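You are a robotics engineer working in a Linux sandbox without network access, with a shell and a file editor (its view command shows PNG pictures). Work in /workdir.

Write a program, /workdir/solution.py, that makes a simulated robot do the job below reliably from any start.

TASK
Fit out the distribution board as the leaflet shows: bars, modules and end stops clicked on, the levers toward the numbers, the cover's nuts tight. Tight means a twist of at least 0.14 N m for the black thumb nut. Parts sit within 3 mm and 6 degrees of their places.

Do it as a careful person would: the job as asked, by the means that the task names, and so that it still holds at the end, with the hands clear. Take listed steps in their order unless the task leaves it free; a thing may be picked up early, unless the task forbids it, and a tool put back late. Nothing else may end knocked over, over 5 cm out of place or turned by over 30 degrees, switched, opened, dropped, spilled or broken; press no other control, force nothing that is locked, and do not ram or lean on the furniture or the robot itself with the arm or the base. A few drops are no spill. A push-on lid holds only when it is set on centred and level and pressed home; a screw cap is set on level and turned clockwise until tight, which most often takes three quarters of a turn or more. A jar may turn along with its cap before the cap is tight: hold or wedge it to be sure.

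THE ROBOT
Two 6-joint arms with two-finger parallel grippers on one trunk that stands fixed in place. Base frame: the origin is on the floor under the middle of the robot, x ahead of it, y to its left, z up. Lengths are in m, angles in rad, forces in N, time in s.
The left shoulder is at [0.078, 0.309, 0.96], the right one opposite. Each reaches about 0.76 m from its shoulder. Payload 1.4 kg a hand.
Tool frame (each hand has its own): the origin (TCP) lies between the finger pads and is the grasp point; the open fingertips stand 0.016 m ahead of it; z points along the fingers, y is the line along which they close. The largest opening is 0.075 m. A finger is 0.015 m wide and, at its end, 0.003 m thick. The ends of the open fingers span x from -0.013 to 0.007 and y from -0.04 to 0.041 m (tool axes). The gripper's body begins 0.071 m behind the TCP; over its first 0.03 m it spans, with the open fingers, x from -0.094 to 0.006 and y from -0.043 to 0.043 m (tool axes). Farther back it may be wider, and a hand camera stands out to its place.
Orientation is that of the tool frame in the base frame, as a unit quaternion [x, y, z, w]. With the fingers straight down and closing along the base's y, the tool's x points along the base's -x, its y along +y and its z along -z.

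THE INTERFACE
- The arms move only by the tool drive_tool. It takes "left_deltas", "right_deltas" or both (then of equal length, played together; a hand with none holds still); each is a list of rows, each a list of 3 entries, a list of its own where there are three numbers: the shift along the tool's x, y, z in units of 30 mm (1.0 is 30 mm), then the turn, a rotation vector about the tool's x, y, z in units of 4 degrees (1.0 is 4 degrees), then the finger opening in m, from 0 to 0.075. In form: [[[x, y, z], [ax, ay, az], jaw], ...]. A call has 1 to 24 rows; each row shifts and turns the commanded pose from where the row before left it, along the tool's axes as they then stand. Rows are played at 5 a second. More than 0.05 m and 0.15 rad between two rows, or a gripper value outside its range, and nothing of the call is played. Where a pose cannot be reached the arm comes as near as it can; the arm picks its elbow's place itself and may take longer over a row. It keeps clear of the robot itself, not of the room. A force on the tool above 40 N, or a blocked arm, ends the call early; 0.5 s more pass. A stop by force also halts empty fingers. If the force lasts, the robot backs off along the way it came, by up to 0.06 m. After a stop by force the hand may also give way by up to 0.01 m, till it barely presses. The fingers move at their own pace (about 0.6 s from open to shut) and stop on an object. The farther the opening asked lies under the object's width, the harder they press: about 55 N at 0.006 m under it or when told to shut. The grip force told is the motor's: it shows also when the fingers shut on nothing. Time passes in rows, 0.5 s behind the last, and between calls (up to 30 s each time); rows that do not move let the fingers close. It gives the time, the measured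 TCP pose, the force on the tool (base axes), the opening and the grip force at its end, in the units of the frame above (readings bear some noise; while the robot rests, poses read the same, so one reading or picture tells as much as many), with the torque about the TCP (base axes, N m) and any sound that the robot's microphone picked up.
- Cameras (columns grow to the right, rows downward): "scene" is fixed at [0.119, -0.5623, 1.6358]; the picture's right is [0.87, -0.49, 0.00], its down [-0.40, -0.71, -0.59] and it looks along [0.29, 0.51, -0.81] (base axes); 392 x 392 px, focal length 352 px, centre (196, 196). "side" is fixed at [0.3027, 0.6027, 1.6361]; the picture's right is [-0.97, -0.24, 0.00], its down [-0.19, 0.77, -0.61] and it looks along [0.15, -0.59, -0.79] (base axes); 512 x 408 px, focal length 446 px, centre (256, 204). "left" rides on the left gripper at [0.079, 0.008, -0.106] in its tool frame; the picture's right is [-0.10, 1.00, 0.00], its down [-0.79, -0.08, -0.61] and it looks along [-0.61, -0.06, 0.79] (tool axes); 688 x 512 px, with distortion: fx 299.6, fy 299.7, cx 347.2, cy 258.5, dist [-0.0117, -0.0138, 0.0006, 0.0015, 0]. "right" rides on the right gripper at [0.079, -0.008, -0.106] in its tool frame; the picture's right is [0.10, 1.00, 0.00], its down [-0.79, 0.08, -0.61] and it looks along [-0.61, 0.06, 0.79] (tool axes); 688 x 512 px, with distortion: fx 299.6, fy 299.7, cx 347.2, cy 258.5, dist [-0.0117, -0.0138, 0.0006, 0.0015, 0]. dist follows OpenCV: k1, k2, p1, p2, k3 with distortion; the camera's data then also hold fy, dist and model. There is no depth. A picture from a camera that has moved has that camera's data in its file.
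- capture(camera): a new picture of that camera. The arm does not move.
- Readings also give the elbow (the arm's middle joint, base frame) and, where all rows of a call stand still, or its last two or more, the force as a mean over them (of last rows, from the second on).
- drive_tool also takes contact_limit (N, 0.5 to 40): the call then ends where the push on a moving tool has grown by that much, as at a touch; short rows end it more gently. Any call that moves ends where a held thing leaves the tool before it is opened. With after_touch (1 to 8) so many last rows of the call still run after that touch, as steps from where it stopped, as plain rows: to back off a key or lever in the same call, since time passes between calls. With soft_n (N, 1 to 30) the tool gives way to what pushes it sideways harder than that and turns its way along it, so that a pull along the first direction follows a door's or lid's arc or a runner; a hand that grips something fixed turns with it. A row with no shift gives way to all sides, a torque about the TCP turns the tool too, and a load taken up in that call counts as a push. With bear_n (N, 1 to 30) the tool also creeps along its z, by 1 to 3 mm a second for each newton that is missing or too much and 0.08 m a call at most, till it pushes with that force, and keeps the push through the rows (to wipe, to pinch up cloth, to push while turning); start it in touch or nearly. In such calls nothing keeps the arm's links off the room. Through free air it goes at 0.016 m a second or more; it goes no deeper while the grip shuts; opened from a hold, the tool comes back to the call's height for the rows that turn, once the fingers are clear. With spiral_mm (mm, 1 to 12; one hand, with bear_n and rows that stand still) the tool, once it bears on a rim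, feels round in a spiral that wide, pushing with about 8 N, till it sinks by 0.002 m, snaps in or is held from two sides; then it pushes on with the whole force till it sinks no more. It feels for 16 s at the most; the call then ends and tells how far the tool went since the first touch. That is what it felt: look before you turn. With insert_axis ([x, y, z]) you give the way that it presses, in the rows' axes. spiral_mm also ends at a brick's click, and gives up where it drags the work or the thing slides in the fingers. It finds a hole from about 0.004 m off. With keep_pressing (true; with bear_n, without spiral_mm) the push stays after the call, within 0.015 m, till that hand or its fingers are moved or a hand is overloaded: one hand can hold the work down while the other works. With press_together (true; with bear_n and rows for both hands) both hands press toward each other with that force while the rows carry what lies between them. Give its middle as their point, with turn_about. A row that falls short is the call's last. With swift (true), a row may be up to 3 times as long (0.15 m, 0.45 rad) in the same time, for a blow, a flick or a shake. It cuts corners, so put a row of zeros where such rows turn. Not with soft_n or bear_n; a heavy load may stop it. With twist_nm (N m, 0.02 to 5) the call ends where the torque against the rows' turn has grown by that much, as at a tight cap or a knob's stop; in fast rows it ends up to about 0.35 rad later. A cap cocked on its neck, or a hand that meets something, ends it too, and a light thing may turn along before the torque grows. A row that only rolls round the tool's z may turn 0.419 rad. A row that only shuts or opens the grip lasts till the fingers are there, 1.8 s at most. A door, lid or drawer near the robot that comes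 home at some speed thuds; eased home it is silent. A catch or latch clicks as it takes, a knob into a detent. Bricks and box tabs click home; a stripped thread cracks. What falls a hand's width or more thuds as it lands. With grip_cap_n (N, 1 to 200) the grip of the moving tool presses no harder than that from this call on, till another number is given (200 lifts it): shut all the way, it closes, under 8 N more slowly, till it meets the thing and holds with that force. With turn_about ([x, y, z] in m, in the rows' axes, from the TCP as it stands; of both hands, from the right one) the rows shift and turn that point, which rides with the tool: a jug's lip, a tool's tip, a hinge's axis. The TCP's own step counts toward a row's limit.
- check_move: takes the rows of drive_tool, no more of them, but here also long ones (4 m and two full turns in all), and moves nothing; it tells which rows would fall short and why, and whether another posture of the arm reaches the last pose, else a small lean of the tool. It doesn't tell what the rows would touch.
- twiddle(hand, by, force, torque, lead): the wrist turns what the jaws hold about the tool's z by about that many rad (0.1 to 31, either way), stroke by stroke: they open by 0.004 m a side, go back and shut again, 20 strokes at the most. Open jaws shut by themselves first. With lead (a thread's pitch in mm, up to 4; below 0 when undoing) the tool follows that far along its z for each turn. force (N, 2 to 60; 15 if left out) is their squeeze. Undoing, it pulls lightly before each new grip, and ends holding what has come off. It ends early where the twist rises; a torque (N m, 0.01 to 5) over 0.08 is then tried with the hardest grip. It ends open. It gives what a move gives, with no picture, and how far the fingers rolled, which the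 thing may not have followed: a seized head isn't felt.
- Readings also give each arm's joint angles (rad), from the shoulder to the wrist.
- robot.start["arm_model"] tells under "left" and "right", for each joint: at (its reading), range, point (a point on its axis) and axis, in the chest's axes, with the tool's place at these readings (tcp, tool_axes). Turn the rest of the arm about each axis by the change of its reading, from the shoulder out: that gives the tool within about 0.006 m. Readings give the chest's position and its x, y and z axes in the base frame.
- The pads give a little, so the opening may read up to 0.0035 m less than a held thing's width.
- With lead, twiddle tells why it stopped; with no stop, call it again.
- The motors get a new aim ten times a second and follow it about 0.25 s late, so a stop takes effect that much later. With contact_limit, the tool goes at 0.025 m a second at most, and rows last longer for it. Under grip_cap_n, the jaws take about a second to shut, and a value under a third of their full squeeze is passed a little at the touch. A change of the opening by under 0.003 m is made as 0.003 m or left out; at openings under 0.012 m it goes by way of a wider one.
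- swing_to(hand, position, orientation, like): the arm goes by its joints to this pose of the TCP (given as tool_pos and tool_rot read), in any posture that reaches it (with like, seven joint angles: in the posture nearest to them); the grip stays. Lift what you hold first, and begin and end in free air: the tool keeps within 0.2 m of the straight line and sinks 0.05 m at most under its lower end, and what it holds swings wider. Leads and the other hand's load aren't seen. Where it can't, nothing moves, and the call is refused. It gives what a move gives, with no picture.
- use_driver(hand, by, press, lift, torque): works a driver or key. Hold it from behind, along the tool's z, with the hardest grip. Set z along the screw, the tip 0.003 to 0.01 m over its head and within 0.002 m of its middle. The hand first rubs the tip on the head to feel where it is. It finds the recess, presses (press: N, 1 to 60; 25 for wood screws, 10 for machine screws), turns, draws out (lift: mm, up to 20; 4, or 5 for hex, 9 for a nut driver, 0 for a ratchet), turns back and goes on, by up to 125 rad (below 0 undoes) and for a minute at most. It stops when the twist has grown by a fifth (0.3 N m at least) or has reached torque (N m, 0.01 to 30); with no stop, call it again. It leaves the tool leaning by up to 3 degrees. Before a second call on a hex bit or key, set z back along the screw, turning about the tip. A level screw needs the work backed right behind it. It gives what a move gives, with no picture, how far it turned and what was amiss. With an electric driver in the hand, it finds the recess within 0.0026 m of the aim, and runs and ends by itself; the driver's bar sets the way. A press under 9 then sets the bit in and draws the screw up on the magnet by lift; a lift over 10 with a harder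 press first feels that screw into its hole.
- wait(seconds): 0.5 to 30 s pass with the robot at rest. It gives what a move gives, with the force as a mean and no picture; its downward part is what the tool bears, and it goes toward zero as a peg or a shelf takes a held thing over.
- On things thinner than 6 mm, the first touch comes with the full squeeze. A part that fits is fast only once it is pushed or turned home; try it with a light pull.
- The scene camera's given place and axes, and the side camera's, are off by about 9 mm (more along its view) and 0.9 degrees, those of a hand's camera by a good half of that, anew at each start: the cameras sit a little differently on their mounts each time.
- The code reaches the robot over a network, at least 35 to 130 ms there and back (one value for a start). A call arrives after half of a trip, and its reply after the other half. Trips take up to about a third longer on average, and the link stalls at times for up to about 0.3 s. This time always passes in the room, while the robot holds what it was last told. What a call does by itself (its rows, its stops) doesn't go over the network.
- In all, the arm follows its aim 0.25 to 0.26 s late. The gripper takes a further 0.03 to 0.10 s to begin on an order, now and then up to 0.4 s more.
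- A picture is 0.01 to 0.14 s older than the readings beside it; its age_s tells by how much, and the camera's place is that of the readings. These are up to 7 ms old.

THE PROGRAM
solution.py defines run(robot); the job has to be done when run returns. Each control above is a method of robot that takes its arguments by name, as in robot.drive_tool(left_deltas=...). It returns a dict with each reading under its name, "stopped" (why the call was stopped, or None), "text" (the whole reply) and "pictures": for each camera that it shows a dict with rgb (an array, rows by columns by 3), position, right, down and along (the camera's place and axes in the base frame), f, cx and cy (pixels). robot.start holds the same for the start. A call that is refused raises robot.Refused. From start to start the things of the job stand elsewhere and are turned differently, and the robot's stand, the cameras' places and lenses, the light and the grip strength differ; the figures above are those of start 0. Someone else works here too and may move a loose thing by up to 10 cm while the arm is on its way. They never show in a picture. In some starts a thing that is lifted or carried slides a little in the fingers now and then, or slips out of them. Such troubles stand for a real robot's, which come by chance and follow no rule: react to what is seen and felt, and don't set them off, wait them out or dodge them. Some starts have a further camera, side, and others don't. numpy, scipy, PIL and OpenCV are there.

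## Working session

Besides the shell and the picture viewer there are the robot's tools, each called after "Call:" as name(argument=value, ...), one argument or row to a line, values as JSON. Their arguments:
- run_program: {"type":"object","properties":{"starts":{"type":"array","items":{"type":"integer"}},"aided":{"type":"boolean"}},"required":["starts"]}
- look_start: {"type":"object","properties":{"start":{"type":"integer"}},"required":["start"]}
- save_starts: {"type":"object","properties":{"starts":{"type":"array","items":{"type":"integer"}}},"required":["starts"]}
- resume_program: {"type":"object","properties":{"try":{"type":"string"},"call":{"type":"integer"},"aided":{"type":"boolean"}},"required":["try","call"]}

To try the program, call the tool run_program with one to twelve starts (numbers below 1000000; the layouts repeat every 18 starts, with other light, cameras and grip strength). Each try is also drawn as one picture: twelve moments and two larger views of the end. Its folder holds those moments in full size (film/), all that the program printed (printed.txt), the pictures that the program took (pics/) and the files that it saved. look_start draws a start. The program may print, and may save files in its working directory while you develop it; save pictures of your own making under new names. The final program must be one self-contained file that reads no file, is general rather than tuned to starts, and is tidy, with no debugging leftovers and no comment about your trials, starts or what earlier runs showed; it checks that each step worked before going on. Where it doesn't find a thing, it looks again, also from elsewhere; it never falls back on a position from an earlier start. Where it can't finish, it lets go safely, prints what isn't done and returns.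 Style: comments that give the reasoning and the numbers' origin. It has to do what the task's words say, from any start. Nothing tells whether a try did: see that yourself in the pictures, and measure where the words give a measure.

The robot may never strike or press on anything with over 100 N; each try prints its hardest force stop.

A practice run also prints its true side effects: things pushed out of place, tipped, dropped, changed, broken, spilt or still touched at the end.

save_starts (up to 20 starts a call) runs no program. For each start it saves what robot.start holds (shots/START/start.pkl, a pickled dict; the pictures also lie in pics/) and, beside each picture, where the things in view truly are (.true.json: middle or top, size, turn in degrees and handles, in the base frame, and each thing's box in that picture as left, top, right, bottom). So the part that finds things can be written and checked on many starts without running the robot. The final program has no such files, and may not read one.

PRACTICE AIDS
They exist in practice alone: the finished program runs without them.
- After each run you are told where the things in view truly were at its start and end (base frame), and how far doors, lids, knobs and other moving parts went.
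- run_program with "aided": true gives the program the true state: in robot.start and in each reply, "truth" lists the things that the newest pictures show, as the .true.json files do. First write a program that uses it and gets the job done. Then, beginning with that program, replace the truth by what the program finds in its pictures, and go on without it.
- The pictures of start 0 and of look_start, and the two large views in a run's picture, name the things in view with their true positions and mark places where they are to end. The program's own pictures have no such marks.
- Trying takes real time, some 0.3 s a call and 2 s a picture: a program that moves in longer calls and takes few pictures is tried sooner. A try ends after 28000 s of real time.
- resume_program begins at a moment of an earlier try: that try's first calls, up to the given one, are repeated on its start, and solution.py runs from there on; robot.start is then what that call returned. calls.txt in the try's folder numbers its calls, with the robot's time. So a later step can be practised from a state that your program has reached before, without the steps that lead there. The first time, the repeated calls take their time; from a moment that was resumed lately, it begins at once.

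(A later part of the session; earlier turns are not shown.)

```bash
cd /workdir && for s in 103 105; do sed -n '/===== 14/,$p' runs/047_start$s/log.txt | grep -E "PLAN|hover|lowered|pressed|held|: |look" | sed -E 's/ +/ /g; s/ \[0\.[0-9]+ +-?0\.[0-9]+ +0\.[0-9]+ *\]//' | awk '/PLAN end stop fi/{p=1} p' | cut -c1-150 | head -36; done; for s in 100 101 104 106 108; do echo $s; sed -n '/===== 14/,/===== 16/p' runs/047_start$s/log.txt | grep -E "PLAN end stop fi|lowered|pressed" | sed -E 's/ +/ /g; s/ \[0\.[0-9]+ +-?0\.[0-9]+ +0\.[0-9]+ *\]//' | cut -c1-110| head -12; done
```

```text
PLAN end stop fiL50/48 1.2 t=1101 call 696 cpu 211
 held end stop edges 0.82/0 colours 0.53 shown 1.00 [-0.1 -0.1 -0. ][-0. -0.3 0.1] wide 0.42 [ 2.4 -0.1 -4.3][ -0.1 -24.8 0. ]
 [look 699 left]
 held end stop edges 0.89/0 colours 0.77 shown 0.64 [ 0.2 -0. 0.2][-0. -0. 0.] wide 0.90 [ 0.1 -0.2 0.2][ 0.2 -1. 0.2]
 [look 704 left]
 hover off [-0. 0.9 9. ] turn [ 0.1 -0.1 -0.1] F [ 4.2 0.6 -0.6] w 47.0 [ 0.321 -0.303 0.76 ]
 lowered off [-0.7 -1. 0.1] turn [-0. 0.2 -0.1] F [1.3 1.5 2. ] w 47.0 [ 0.321 -0.303 0.76 ] aim [0. 0.]
 pressed off [-0.8 0.5 -0.6] turn [ 0.1 0.3 -0.2] F [-7.2 -0.5 1.6] w 46.8 [ 0.321 -0.303 0.76 ] False
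 hover off [0.4 1.3 6.2] turn [-0.1 0.4 -0.3] F [-1.4 -0.9 -2.7] w 47.0 [ 0.321 -0.303 0.76 ]
 lowered off [ 5.3 -3.1 4.6] turn [-0.5 -1.1 -0.1] F [-8.2 2.2 3.4] w 46.8 [ 0.321 -0.303 0.76 ] aim [0. 0.7]
 pressed off [ 5.8 -2. 5.5] turn [-0.5 -1.1 -0.1] F [ 4.5 -0.9 0.1] w 46.8 [ 0.321 -0.303 0.76 ] False
 held end stop edges 0.91/0 colours 0.76 shown 0.57 [ 0.3 -0.1 0.2][-0. 0. 0.1] wide 0.85 [ 0.5 -0.1 0.2][-0.1 0.5 0.2]
 [look 713 left]
 hover off [0.8 1.1 8.7] turn [-0.1 0.1 -0.2] F [ 2.3 -0.8 -1.3] w 46.8 [ 0.321 -0.303 0.76 ]
 lowered off [-1.6 0.2 0.1] turn [0.2 0.3 0. ] F [-5.3 1. 1.7] w 46.8 [ 0.321 -0.303 0.76 ] aim [0. 0.7]
 pressed off [-0.8 2.4 -0.3] turn [ 0.4 0.2 -0.2] F [-1.9 -0.4 0.4] w 46.8 [ 0.321 -0.303 0.76 ] False
 hover off [0.3 1.6 6.5] turn [-0. 0. -0.1] F [ 0.5 -0.1 -0.7] w 46.8 [ 0.321 -0.303 0.76 ]
 lowered off [ 2.7 -1.3 4.7] turn [-0.2 -0.5 0.1] F [-4.1 1.6 2.4] w 46.8 [ 0.321 -0.303 0.76 ] aim [0.3 0.7]
 pressed off [ 2.9 -0.3 5. ] turn [-0.1 -0.4 0.1] F [ 7.1 -0.1 1.2] w 46.8 [ 0.321 -0.303 0.76 ] False
 held end stop edges 0.86/0 colours 0.75 shown 0.62 [ 0.2 -0. 0.2][ 0. -0. -0.] wide 0.86 [ 0. -0.1 0.1][ 0.2 -0.2 -0.2]
 [look 726 left]
 hover off [-1.3 3. 7.8] turn [0.1 0.7 0. ] F [ 2.1 -0.7 -1.1] w 46.8 [ 0.321 -0.303 0.76 ]
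 lowered off [ 2.1 -0.6 4.3] turn [-0.2 -0.2 -0.1] F [-2.4 2. 3.2] w 46.8 [ 0.321 -0.303 0.76 ] aim [0.3 0.7]
 pressed off [2.6 1.5 4.8] turn [-0.2 -0.2 -0.1] F [-0.5 0.1 0.6] w 46.8 [ 0.321 -0.303 0.76 ] False
 hover off [-0.1 1.2 8.3] turn [-0.1 0.2 -0.3] F [ 2.6 0.5 -2.2] w 46.8 [ 0.321 -0.303 0.76 ]
 lowered off [-0.4 0.4 2.7] turn [-0. 0.1 -0.1] F [-8.4 1.2 3.3] w 46.8 [ 0.321 -0.303 0.76 ] aim [0.3 0.7]
 pressed off [-1.2 4.6 -0.2] turn [0.8 0.3 0. ] F [-2.3 -0.4 0.9] w 46.8 [ 0.321 -0.303 0.76 ] False
 held end stop edges 0.77/0 colours 0.75 shown 0.68 [0.2 0. 0.2][-0. -0. 0.] wide 0.78 [ 0.2 -0.1 0.2][-0.1 -0.4 0.2]
 [look 739 left]
 hover off [0.3 3.4 7.7] turn [ 0. -0.1 0.3] F [-0.6 -0.6 -0.3] w 46.8 [ 0.321 -0.303 0.76 ]
 lowered off [-1.4 0.9 0.1] turn [ 0.1 0.3 -0.1] F [-5.1 1.5 2. ] w 46.8 [ 0.321 -0.303 0.76 ] aim [0.3 1.7]
 pressed off [-0.4 3.6 -0.2] turn [ 0.3 0.3 -0.1] F [-4.9 -0.5 0.2] w 46.8 [ 0.321 -0.303 0.76 ] False
 hover off [0.4 2.2 9.2] turn [ 0. 0.4 -0.3] F [ 5. -0.1 -4.3] w 46.8 [ 0.321 -0.303 0.76 ]
 lowered off [ 3.2 -1. 4.9] turn [-0.4 -0.5 -0. ] F [0.5 2.1 2.5] w 46.8 [ 0.321 -0.303 0.76 ] aim [0.5 1.7]
 pressed off [2.9 1.7 4.5] turn [-0.2 -0.2 -0. ] F [-6.7 -0.6 2.8] w 46.8 [ 0.321 -0.303 0.76 ] False
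 held end stop edges 0.85/0 colours 0.75 shown 0.60 [ 0.2 -0.1 0.2][-0. 0. 0.] wide 0.83 [ 0.3 -0. 0.2][-0.1 0.1 0.2]
PLAN end stop fiL51/48 1.4 t=1336 call 894 cpu 287
 held end stop edges 0.89/0 colours 0.70 shown 1.00 [-0.1 -0.2 -0.4][ 0.4 0.3 -0.3] wide 0.88 [ 0.2 -0.1 -0.8][ 0.8 -0.3 -0.1]
 [look 896 left]
 held end stop edges 0.29/0 colours 0.78 shown 0.74 [ 1.7 -0.3 1.7][ 0.2 -0.2 -0.2] wide 0.37 [ 6. -0.3 -6.4][ 0.7 4.6 -0.4]
 [look 901 left]
 hover off [ 0.4 -0.7 9.3] turn [-0.1 0.4 0.3] F [1.6 0.9 1.3] w 47.1
 lowered off [0.3 1.3 0.7] turn [-0.2 -0.2 0.3] F [0.6 1.3 2. ] w 47.1 aim [0. 0.]
 pressed off [0.3 1.1 0.6] turn [-0.3 -0.2 0.2] F [0.5 2.2 1.8] w 47.1 False
 hover off [ 0.1 -2.4 8. ] turn [-0.1 0.2 -0.1] F [-5.3 -0.6 -0.1] w 47.1
 lowered off [-1.4 0.1 4. ] turn [-0. 0. 0.4] F [-6.1 0.2 4.5] w 47.1 aim [-0. -0.7]
 pressed off [ 0.9 -1.3 0.7] turn [-0.6 -0.5 0.3] F [-6.2 0.1 0.1] w 47.1 False
 held end stop edges 0.60/0 colours 0.77 shown 0.60 [ 0. -0.1 0. ][ 0.3 -0.1 -0.3] wide 0.44 [-4.5 -0.3 -2.2][ 0.1 -0.5 0.1]
 [look 913 left]
 hover off [-0.2 -1.8 7.9] turn [ 0.2 -0.2 -0.1] F [-1.9 -0.7 -0.1] w 47.1
 lowered off [-2.6 0.6 4.7] turn [0.1 0.4 0. ] F [1.3 1.9 4.7] w 47.1 aim [ 0.2 -0.8]
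 pressed off [-2.9 0.3 4.7] turn [-0.1 -0.1 0.3] F [0.8 1.2 2.7] w 47.1 False
 hover off [ 0.6 -1.6 7.9] turn [ 0. -0.3 -0.2] F [-1.9 -0.7 0. ] w 47.1
 lowered off [-1.1 1.4 3.2] turn F [-0.6 1.2 5.6] w 47.1 [0.586 0.447 0.745] aim [ 0.2 -0.8]
 pressed off [ 0.9 -0.7 0.2] turn [-0.5 -0. 0.2] F [-0.5 1.3 1.6] w 47.1 False
 held end stop edges 0.81/0 colours 0.79 shown 0.71 [ 0.1 -0.3 -0.1][ 0.3 0.4 -0.5] wide 0.80 [ 0.1 -0.3 -0. ][ 0.3 0.7 -0.5]
 [look 925 left]
 hover off [-0.3 -1.8 9.5] turn [-0.4 0.2 0.1] F [ 8.6 0.6 -0.6] w 47.1
 lowered off [ 1. 0.9 -0.8] turn [-0.2 -0.2 -0. ] F [0.1 2.2 5.6] w 47.1 aim [ 0.2 -1. ]
 pressed off [ 0.8 0.7 -0.4] turn [-0.1 -0.1 -0.2] F [-0.3 -0.2 0.8] w 47.1 False
 hover off [ 0. -2.6 7. ] turn [ 0. 0.1 -0.1] F [ 2.5 -0.4 0.4] w 47.1
 lowered off [-0. 0.6 2.7] turn F [0.1 0.7 3.6] w 47.1 [0.586 0.447 0.745] aim [-0. -1.]
 pressed off [ 1.7 -1.8 -0.3] turn [-0.7 -0.2 0.3] F [-6. -0.6 0.6] w 47.1 False
 held end stop edges 0.79/0 colours 0.78 shown 0.67 [ 0. -0.4 -0.1][ 0.3 0.1 -0.2] wide 0.54 [-0.1 -0.7 -4.2][ 0.6 -3.9 -0.2]
 [look 932 left]
 hover off [ 0.1 -2.2 8.2] turn [ 0.1 0.1 -0.1] F [ 0.8 -0.1 0.4] w 47.1
 lowered off [-2. 0.5 3.9] turn [ 0.2 0.6 -0.1] F [2. 0.8 4.8] w 47.1 aim [-0. -1.2]
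 pressed off [-2.1 0.8 4.3] turn F [0.5 0.3 0.7] w 47.1 [0.586 0.447 0.745] False
 hover off [-0.6 -2.3 8. ] turn [ 0. -0. 0.] F [-1.3 -1.1 -0.3] w 47.1
 lowered off [-2.3 0.4 4.1] turn F [-0.2 0.8 4.3] w 47.1 [0.586 0.447 0.745] aim [-0. -1.2]
 pressed off [-2.4 0.4 4.5] turn F [-1. -0.5 0. ] w 47.1 [0.586 0.447 0.745] False
 held end stop edges 0.74/0 colours 0.78 shown 0.64 [-0.1 -0.1 -0. ][ 0.1 -0.1 -0.1] wide 0.64 [-2.8 -0.4 -2.9][-0.5 0.7 -0. ]
100
PLAN end stop fiL49/48 1.1 t=1024 call 661 cpu 175
 lowered off [-0.5 -1.7 0.9] turn [ 0.1 -0.2 0.2] F [-3.1 3.6 5.1] w 47.1 [ 0.318 -0.333 0.76 ] aim [0. 0.]
 pressed off [-0.6 -0.8 -0.3] turn [ 0.2 -0.3 0.4] F [-1.3 1.5 3.2] w 47.1 [ 0.318 -0.333 0.76 ] True
PLAN end stop fiR20/48 0.8 t=1061 call 684 cpu 179
 lowered off [0.9 0. 1.4] turn [-0.1 -0. -0.2] F [-2. -1.8 3.6] w 46.9 [ 0.486 -0.154 0.77 ] aim [0. 0.]
 pressed off [-0.4 -0.5 -1.2] turn [-0.6 0. -0. ] F [ 2.3 -0.4 -0.9] w 46.9 [ 0.485 -0.153 0.767] True
101
PLAN end stop fiL50/48 1.2 t=843 call 586 cpu 173
 lowered off [0.3 2.5 1. ] turn [-0.1 -0.1 0.2] F [-6.4 2.7 5.6] w 47.0 aim [0. 0.]
 pressed off [-0.1 2.7 0.7] turn [-0.1 0.1 0.3] F [-0.5 -0.4 0.9] w 47.0 True
PLAN end stop fiR10/48 0.4 t=945 call 649 cpu 189
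 lowered off [-0.5 2.2 0. ] turn [ 0.3 -0.1 0.1] F [ 0.2 -0.2 2. ] w 47.0 aim [0. 0.]
 pressed off [-1. 1.5 -0.8] turn [-0.2 0.2 0.3] F [-7.1 -2.6 0.6] w 47.0 True
104
PLAN end stop fiL50/48 1.2 t=818 call 556 cpu 154
 lowered off [-0.9 -1.7 1.3] turn [-0.1 0.5 0.3] F [-1.3 1. 3.5] w 47.0 aim [0. 0.]
 pressed off [-1.2 -2.4 0.2] turn [ 0.1 0.3 -0. ] F [-12.1 2. 3.4] w 47.0 True
PLAN end stop fiR19/48 0.5 t=905 call 613 cpu 168
PLAN end stop fiR20/48 0.6 t=939 call 634 cpu 175
 lowered off [-0.9 0. 2. ] turn [-0.2 0. -0. ] F [-2.6 -1.7 5.4] w 47.0 aim [0. 0.]
 pressed off [-0.1 1.3 -1.2] turn [-0.1 -0.1 0. ] F [-2.4 0.7 0.8] w 47.0 True
106
PLAN end stop fiL19/48 0.9 t=847 call 559 cpu 156
 lowered off [-1.2 1.7 2.4] turn [ 0.1 0.4 -0.1] F [-2.5 3. 5.3] w 46.9 [ 0.325 -0.255 0.745] aim [0. 0.]
 pressed off [ 0.2 0.1 -1.1] turn [-0.3 -0.1 0. ] F [ 4.3 -0.4 -0.4] w 46.9 [ 0.325 -0.255 0.745] True
PLAN end stop fiR20/48 1.0 t=936 call 617 cpu 170
 lowered off [-0.4 1.3 0.1] turn [ 0. 0.4 -0.2] F [-6. -2.8 5.2] w 46.9 [ 0.485 -0.103 0.768] aim [0. 0.]
 pressed off [-0.3 0.8 -0.5] turn [-0. 0.3 0. ] F [5.3 1.1 2.1] w 46.9 [ 0.485 -0.103 0.767] True
108
PLAN end stop fiL49/48 1.1 t=869 call 591 cpu 157
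 lowered off [ 1.6 -2.9 3.4] turn [-0.1 -0.1 0.1] F [0.1 2.5 2.5] w 47.3 aim [0. 0.]
 pressed off [-0.3 -3.1 -0.4] turn [ 0.4 0.2 -0.2] F [-4.4 2.4 2.4] w 47.3 True
PLAN end stop fiR19/48 0.8 t=980 call 657 cpu 172
 lowered off [-0.7 1.4 0.2] turn F [-8. -0.6 4.6] w 46.9 [0.485 0.073 0.767] aim [0. 0.]
 pressed off [-0.8 0.4 -0.4] turn [-0.1 0. 0.3] F [-5.2 -0.4 2.1] w 46.9 True
```

```bash
cd /workdir && python dev/looks.py 047_start103 699 704 726 739 z && cp tmp/a.png tmp/b.png && python dev/looks.py 047_start105 896 901 913 925 z; ls runs/047_start103/film; ls runs/047_start103/pics | tail -5
```

```text
00_0s.png
01_68s.png
02_110s.png
03_158s.png
04_230s.png
05_326s.png
06_448s.png
07_629s.png
08_863s.png
09_1014s.png
10_1185s.png
11_1329s.png
913_left.png
918_left.json
918_left.png
933_left.json
933_left.png
```

View /workdir/tmp/b.png

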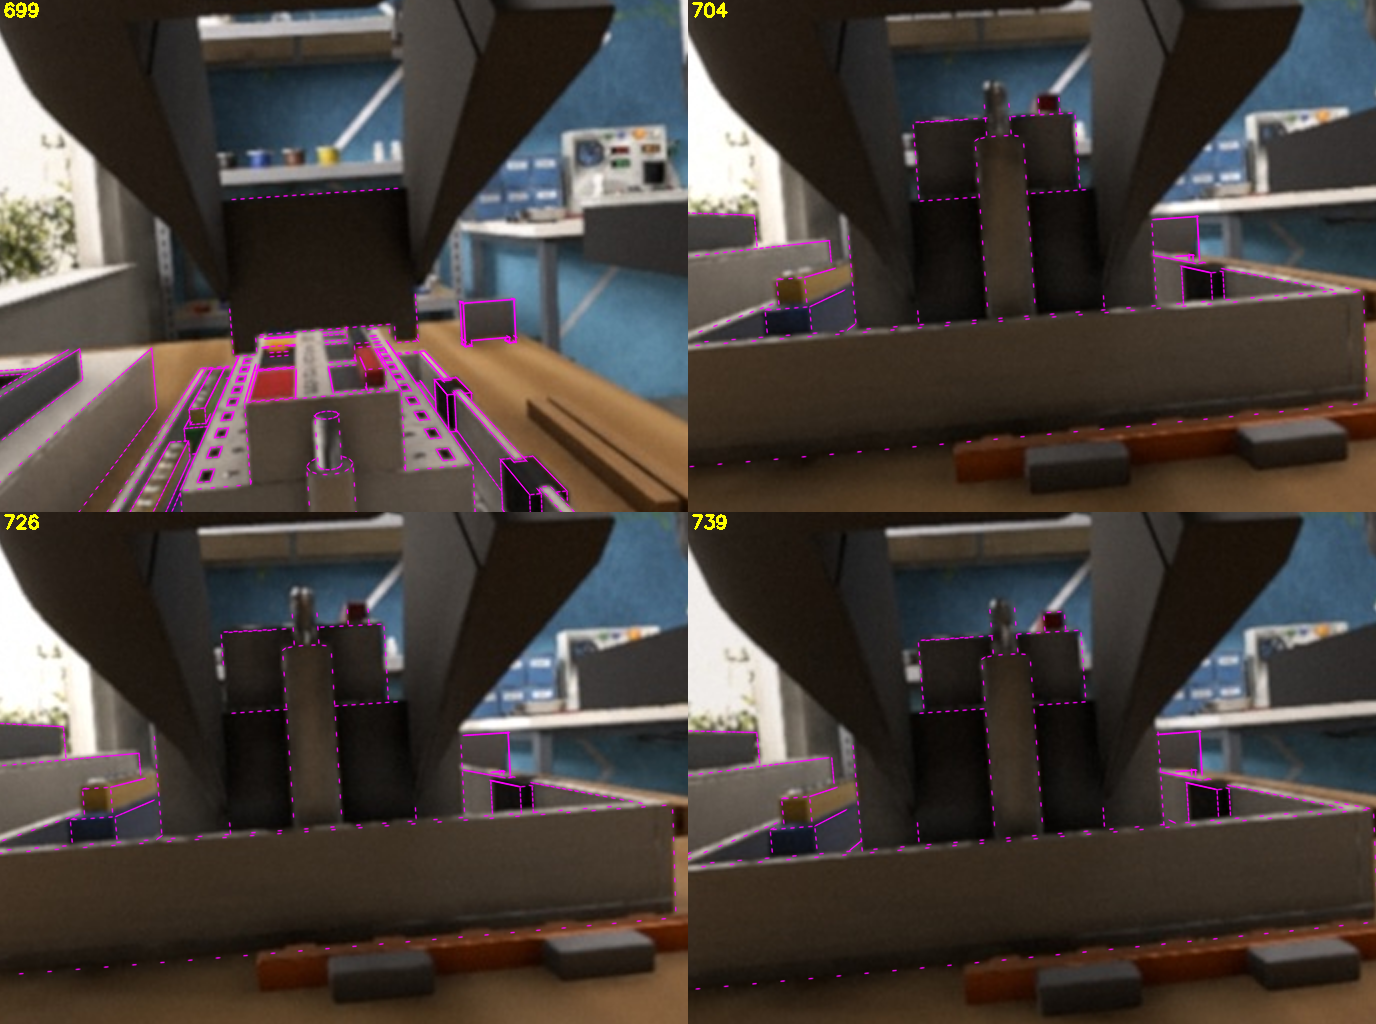

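```bash
cd /workdir; wc -l src/*.py; cat dev/full.py; cat dev/head.txt; cat dev/dv.py
```

```text
   110 src/a_geom.py
   144 src/b_solids.py
   116 src/c_models.py
   310 src/d_vision.py
    91 src/e_kinematics.py
   113 src/f_calibration.py
   247 src/g_arm.py
   182 src/h_things.py
   314 src/i_scene.py
    72 src/j_routes.py
    57 src/k_grasps.py
   342 src/l_plan.py
    13 src/m_seats.py
   390 src/n_actions.py
   172 src/o_job.py
  2673 total
import sys; sys.path.insert(0,'/workdir/dev'); import build; lib=build.load(); globals().update({k:v for k,v in vars(lib).items() if not k.startswith('__')})
lib.DEBUG=1
@logged
def run(robot): dev_run(robot,per_part=220)
import sys; sys.path.insert(0,'/workdir/dev'); import build; lib=build.load(); globals().update({k:v for k,v in vars(lib).items() if not k.startswith('__')})
"""development helpers"""
import sys,pickle,glob,os,time
for _f in sorted(glob.glob('/workdir/src/[a-y]_*.py')): exec(compile(open(_f).read(),_f,'exec'))
DEBUG=False
np.set_printoptions(precision=3,suppress=True,linewidth=170)
def cam_pose(p): 
    U,_,V=np.linalg.svd(np.column_stack([p['right'],p['down'],p['along']])); return pose(p['position'],U@V)
def grid(ims,n):
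    ims=list(ims); h=max(i.shape[0] for i in ims); w=max(i.shape[1] for i in ims)
    ims=[cv2.copyMakeBorder(i,0,h-i.shape[0],0,w-i.shape[1],0) for i in ims]
    while len(ims)%n: ims.append(np.zeros_like(ims[0]))
    return np.vstack([np.hstack(ims[i:i+n]) for i in range(0,len(ims),n)])
def overlay(view,bodies,others,table,size=None,s=2,label='',pad=25,gamma=1.0,full=False):
    es=[Edges(view,[b],[o for o in list(bodies)+list(others) if o is not b],table,limit=3000) for b in bodies]
    uv=np.vstack([view.project(e.P) for e in es])
    x0=y0=0; x1,y1=view.size
    if len(uv) and not full:
        x0,y0=np.maximum(uv.min(0)-pad,0).astype(int); x1,y1=np.minimum(uv.max(0)+pad,view.size).astype(int)
    if size: s=min(size[0]/(x1-x0),size[1]/(y1-y0))
    im=np.ascontiguousarray(view.rgb[y0:y1,x0:x1,::-1])
    if gamma!=1: im=(255*(im/255.)**gamma).astype('u1')
    im=cv2.resize(im,None,fx=s,fy=s,interpolation=cv2.INTER_CUBIC)
    for e in es:
        if not len(e): continue
        uv,n,_=e.in_picture(view,e.P)
        for u,m in zip(uv,n):
            c=(u-[x0,y0]+0.5)*s-0.5; t=np.array([-m[1],m[0]])*2
            cv2.line(im,tuple(np.round((c-t)*16).astype(int)),tuple(np.round((c+t)*16).astype(int)),(255,0,255),1,cv2.LINE_AA,4)
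    im=np.ascontiguousarray(im[::-1,::-1]); cv2.putText(im,label,(3,14),0,0.5,(0,255,255),1); return im
def rectify(view,T,xr,yr,z,res,grid_mm=10):
    """picture on plane z of frame T; X up, Y left (mm)"""
    xs=np.arange(xr[1],xr[0],-res); ys=np.arange(yr[1],yr[0],-res)
    P=np.stack(np.broadcast_arrays(xs[:,None],ys[None,:],float(z)),-1)*MM
    uv=view.project(apply(T,P)).astype('f4'); im=cv2.remap(np.ascontiguousarray(view.rgb[...,::-1]),uv[...,0],uv[...,1],cv2.INTER_CUBIC)
    if grid_mm:
      for x in range(int(np.ceil(xr[0]/grid_mm))*grid_mm,int(xr[1]),grid_mm):
        cv2.putText(im,str(x),(0,int((xr[1]-x)/res)+4),0,0.35,(0,255,255))
        for y in range(int(np.ceil(yr[0]/grid_mm))*grid_mm,int(yr[1]),grid_mm): cv2.circle(im,(int(round((yr[1]-y)/res)),int(round((xr[1]-x)/res))),1,(255,0,255),-1)
      for y in range(int(np.ceil(yr[0]/grid_mm))*grid_mm,int(yr[1]),grid_mm): cv2.putText(im,str(y),(int((yr[1]-y)/res)-8,10),0,0.35,(0,255,255))
    return im
def refit_planes(shape,items,table,fixed=(),iters=4,sig=1.5,verbose=True,ps=0.01):
    """items: (view, T, others). Free offsets of all planes, with per-view poses. Prints changes."""
    nP=len(shape.planes); d=np.zeros(nP); tw=np.zeros((len(items),6))
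    E=[Edges(v,[Body(shape,T)],o,(table if table is not None else T),limit=3000) for v,T,o in items]
    for it in range(iters):
        span=[4,3,2.5,2,2,2][it]; N=nP+6*len(items); rows=[];res=[];ws=[]
        for k,((v,T,o),e) in enumerate(zip(items,E)):
            src=shape.source[e.index]; i1=shape.first[src[:,0]]+src[:,1]; i2=shape.first[src[:,0]]+src[:,2]
            A=np.stack([shape.planes[i1,:3],shape.planes[i2,:3]],1).astype(float); Ai=T[:3,:3]@np.linalg.pinv(A)
            P=e.P+Ai[:,:,0]*d[i1,None]+Ai[:,:,1]*d[i2,None]; P=apply(twisted(np.eye(4),tw[k],T[:3,3]),P)
            off,found,gain=e.measure(v,P,span); J=np.zeros((len(P),N)); r=np.arange(len(P))
            J[r,i1]=np.einsum('ij,ij->i',Ai[:,:,0],e.side)*gain; J[r,i2]=np.einsum('ij,ij->i',Ai[:,:,1],e.side)*gain
            J[:,nP+6*k:nP+6*k+6]=np.hstack([e.side,np.cross(P-T[:3,3],e.side)])*gain[:,None]
            rows.append(J); res.append(off); ws.append(found**2*e.weight*4)
        J=np.vstack(rows); r=np.concatenate(res); w0=np.concatenate(ws)
        pr=np.r_[np.full(nP,1/(sig*MM)**2),np.tile([1/ps**2]*3+[1/.03**2]*3,len(items))]
        for k,s in enumerate(shape.solids):
            sl=slice(shape.first[k],shape.first[k]+len(s.planes))
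            if s.print_only: pr[sl][np.abs(s.planes[:,2])>.9]=1e10
        for k,n in fixed:
            s=shape.solids[k]; pr[shape.first[k]:shape.first[k]+len(s.planes)][np.abs(s.planes[:,:3]@n)>.9]=1e11
        x=np.r_[d,tw.ravel()]; st=np.zeros(N)
        for _ in range(4):
            w=w0/(1+((r-J@st)/(0.35*span))**2)**2; H=J.T@(J*w[:,None])+np.diag(pr); st=np.linalg.solve(H,J.T@(w*r)-pr*x)
        x+=st; d=x[:nP]; tw=x[nP:].reshape(-1,6)
    sd=np.sqrt(np.diag(np.linalg.inv(H)))[:nP]; names=list(COLOURS)
    for k,s in enumerate(shape.solids):
        if s.smooth and len(s.planes)>8:
            sl=slice(shape.first[k],shape.first[k]+len(s.planes)); n=s.planes[:,:3]; m=np.abs(n[:,2])<.5
            W=1/sd[sl][m]; c=np.linalg.lstsq(np.c_[n[m,:2],np.ones(m.sum())]*W[:,None],d[sl][m]*W,rcond=None)[0]
            top=np.argmax(n[:,2]); print(k,names[s.paint],'rod centre',np.round((s.corners.mean(0)[:2]+c[:2])*1e3,1),'dr %.1f'%(c[2]*1e3),'top %.1f'%((s.corners[:,2].max()+d[sl][top])*1e3)); continue
        out=[]
        for ax in range(3):
            for sg in(-1,1):
                j=np.argmax(s.planes[:,ax]*sg); g=shape.first[k]+j
                out.append(('%6.1f'%(sg*(-s.planes[j,3]+d[g])*1e3))+('?' if sd[g]>0.6*MM else ' '))
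        print('%2d %-8s'%(k,names[s.paint]),'x',out[0],out[1],'y',out[2],out[3],'z',out[4],out[5])
    return [twisted(T,t) for (v,T,o),t in zip(items,tw)]
def logged(fn):
    import traceback
    def run(robot):
        sys.stdout=open('log.txt','w',buffering=1); t0=time.time()
        try: fn(robot)
        except Exception: traceback.print_exc(file=sys.stdout); sys.__stdout__.write('EXC\n')
        print('wall %.0f cpu %.0f'%(time.time()-t0,time.process_time()))
    return run
def make_arms(robot):
    cal=Calibration(); L,R=Arm(robot,'left',cal),Arm(robot,'right',cal); L.other,R.other=R,L; return cal,L,R
class Counted:
    """robot wrapper that counts calls and logs them"""
    def __init__(s,robot,n=0): s.__dict__.update(robot=robot,n=n,verbose=False,t=0)
    def __getattr__(s,k):
        v=getattr(s.robot,k)
        if not callable(v) or k=='Refused': return v
        def f(**kw):
            if s.n>s.__dict__.get('limit',1e9): raise Watchdog()
            s.n+=1; r=v(**kw); s.t=r.get('time_s',s.t); s.truth=r.get('truth',s.__dict__.get('truth'))
            extra={x:r[x] for x in r if not x.startswith(('left_','right_','chest','left joints allow','right joints allow','taken')) and x not in('time_s','text','pictures','stopped','truth','stops so far')}
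            if extra or r.get('stopped'): print('   [call %d %s]'%(s.n,k),r.get('stopped'),extra)
            return r
        return f
def _ids():
    d={'kind:'+k:v for k,v in KINDS.items()}; d.update({'shape:'+k:v.shape for k,v in KINDS.items()}); d.update(basekind=BASE_KIND,base=BASE,rest=REST); return d
def save_state(name,obj,robot):
    ids={id(v):k for k,v in _ids().items()}; ids[id(robot)]='robot'
    class P(pickle.Pickler):
        def persistent_id(s,o): return ids.get(id(o))
    P(open(name+'.state','wb')).dump((obj,robot.n)); print('STATE',name,'at call',robot.n,'t',robot.t)
def load_state(path,robot):
    ids=_ids(); ids['robot']=robot
    class U(pickle.Unpickler):
        def persistent_load(s,k): return ids[k]
    obj,robot.n=U(open(path,'rb')).load(); return obj
class Stub: pass
def offline(state,start):
    """load a state offline; gives (obj, viewer) where viewer(path, jaw) makes a View from a saved picture"""
    import json
    robot=Stub(); robot.start=pickle.load(open(f'/workdir/shots/{start}/start.pkl','rb'))
    o=load_state(state,robot); sc=o[0] if isinstance(o,tuple) else o
    cal,L,R=make_arms(robot); m0={'left':L.mount,'right':R.mount}
    def viewer(path,jaw):
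        p=json.load(open(path.replace('.png','.json'))); p['rgb']=cv2.imread(path)[...,::-1].copy()
        a=[a for a in sc.arms if a.name in os.path.basename(path)][0]
        a.q=inverse(a.side,camera_pose(p)@inv(m0[a.name]))[0]; a.width=jaw
        return sc.view(a,p)
    return o,viewer

def where(arm,S):
    d=inv(S)@arm.tool()@arm.grip; tr=[np.array(t['centre']) for t in arm.robot.__dict__.get('truth') or [] if arm.held and arm.held.kind.name.split()[-1] in t['name']]; tr=min(tr,key=lambda c:norm(c-arm.held.middle())) if tr else ''
    return 'off %s turn %s F %s w %.1f %s'%((d[:3,3]/MM).round(1),(rotvec(d[:3,:3])/DEG).round(1),arm.force,arm.width/MM,tr)
def show_steps(steps):
    return ' '.join('%s%s%d/%d'%(x.verb[:2],x.arm.name[0].upper(),round(np.degrees(np.arccos(np.clip(-(x.T@x.grasp@leaning(x.lean))[2,2],-1,1)))),round(x.width/MM))+'!'*bool(x.room<.01)+('~%d'%round(x.lean/DEG) if x.lean else '') for x in steps)
def debug_picture(scene,view):
    """remember the believed state with each picture, to draw overlays offline"""
    n=view.arm.robot.n
    st=dict(n=n,arm=view.arm.name,T=view.T,f=view.f,centre=view.centre,k=view.k,base=scene.base.T,things=[(t.kind.name,t.T,t.fitted,t.flat) for t in scene.things],hand=[b.T for b in view.hand],stand=[f.T for f in scene.fixtures],jpg=cv2.imencode('.jpg',view.rgb[...,::-1],[1,95])[1])
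    pickle.dump(st,open('looks.pkl','ab')); print('   [look %d %s]'%(n,view.arm.name))
def dev_run(robot,resume=None,first=0,last=99,per_part=170):
    """the job with checkpoints"""
    robot=Counted(robot)
    scene=load_state(resume,robot) if resume else Scene(robot)
    if not resume and not begin(scene): return
    for k,(name,place) in list(enumerate(SEATS))[first:last]:
        print('=====',k,name); save_state('p%d'%k,scene,robot); robot.limit=robot.n+per_part
        if not install(scene,KINDS[name],seat_of(scene,place)): print('GAVE UP',name); break
    else: save_state('p%d'%(k+1),scene,robot)
    robot.limit=robot.n+60; leave(scene); print('END t=%.0f calls %d'%(robot.t,robot.n))
    return scene

def grip_change(a,b):
    d=b@inv(a); return '%s%s'%(((apply(d,PAD)-PAD)/MM).round(1),(rotvec(d[:3,:3])/DEG).round(1))
def record_move(commands,part,q_before,reply):
    import inspect
    who=[f.function for f in inspect.stack(0)[2:5]]
    for a,qs in commands.items():
        pickle.dump(dict(n=a.robot.n,side=a.side,before=q_before[a],cmds=[qs[min(i,len(qs)-1)] for i in part],after=a.q,who=who,x=a.lag.x.copy(),held=a.held and a.held.kind.name,force=a.force,torque=a.torque,stopped=reply['stopped'],t=reply['time_s']),open('moves.pkl','ab'))
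class Watchdog(Exception): pass

def truth_of(arm,thing,word,T=None):
    """true centre of the nearest thing with that word in its name, minus the believed one; board axes via the cover"""
    tr=arm.robot.__dict__.get('truth') or []
    c=[np.array(t['centre']) for t in tr if word in t['name']]
    return min(c,key=lambda x:norm(x-thing.middle())) if c else None

def strip_test(arm,nut):
    arm.set_jaw(0.005,grip_cap_n=200)
    for k in range(3):
        tools=[twisted(arm.tool(),np.r_[0,0,0,0,0,-k*4*DEG],nut.middle()) for k in range(1,5)]
        try: arm.follow([arm.motors(T) for T in tools],free=False)
        except Trouble as e: print('   *',e); break
        print('   * full grip twist %.2f'%(arm.torque+cross(arm.tool()[:3,3]-nut.middle(),arm.force))[2],[t['yaw'] for t in arm.robot.truth or [] if 'nut' in t['name']])
```

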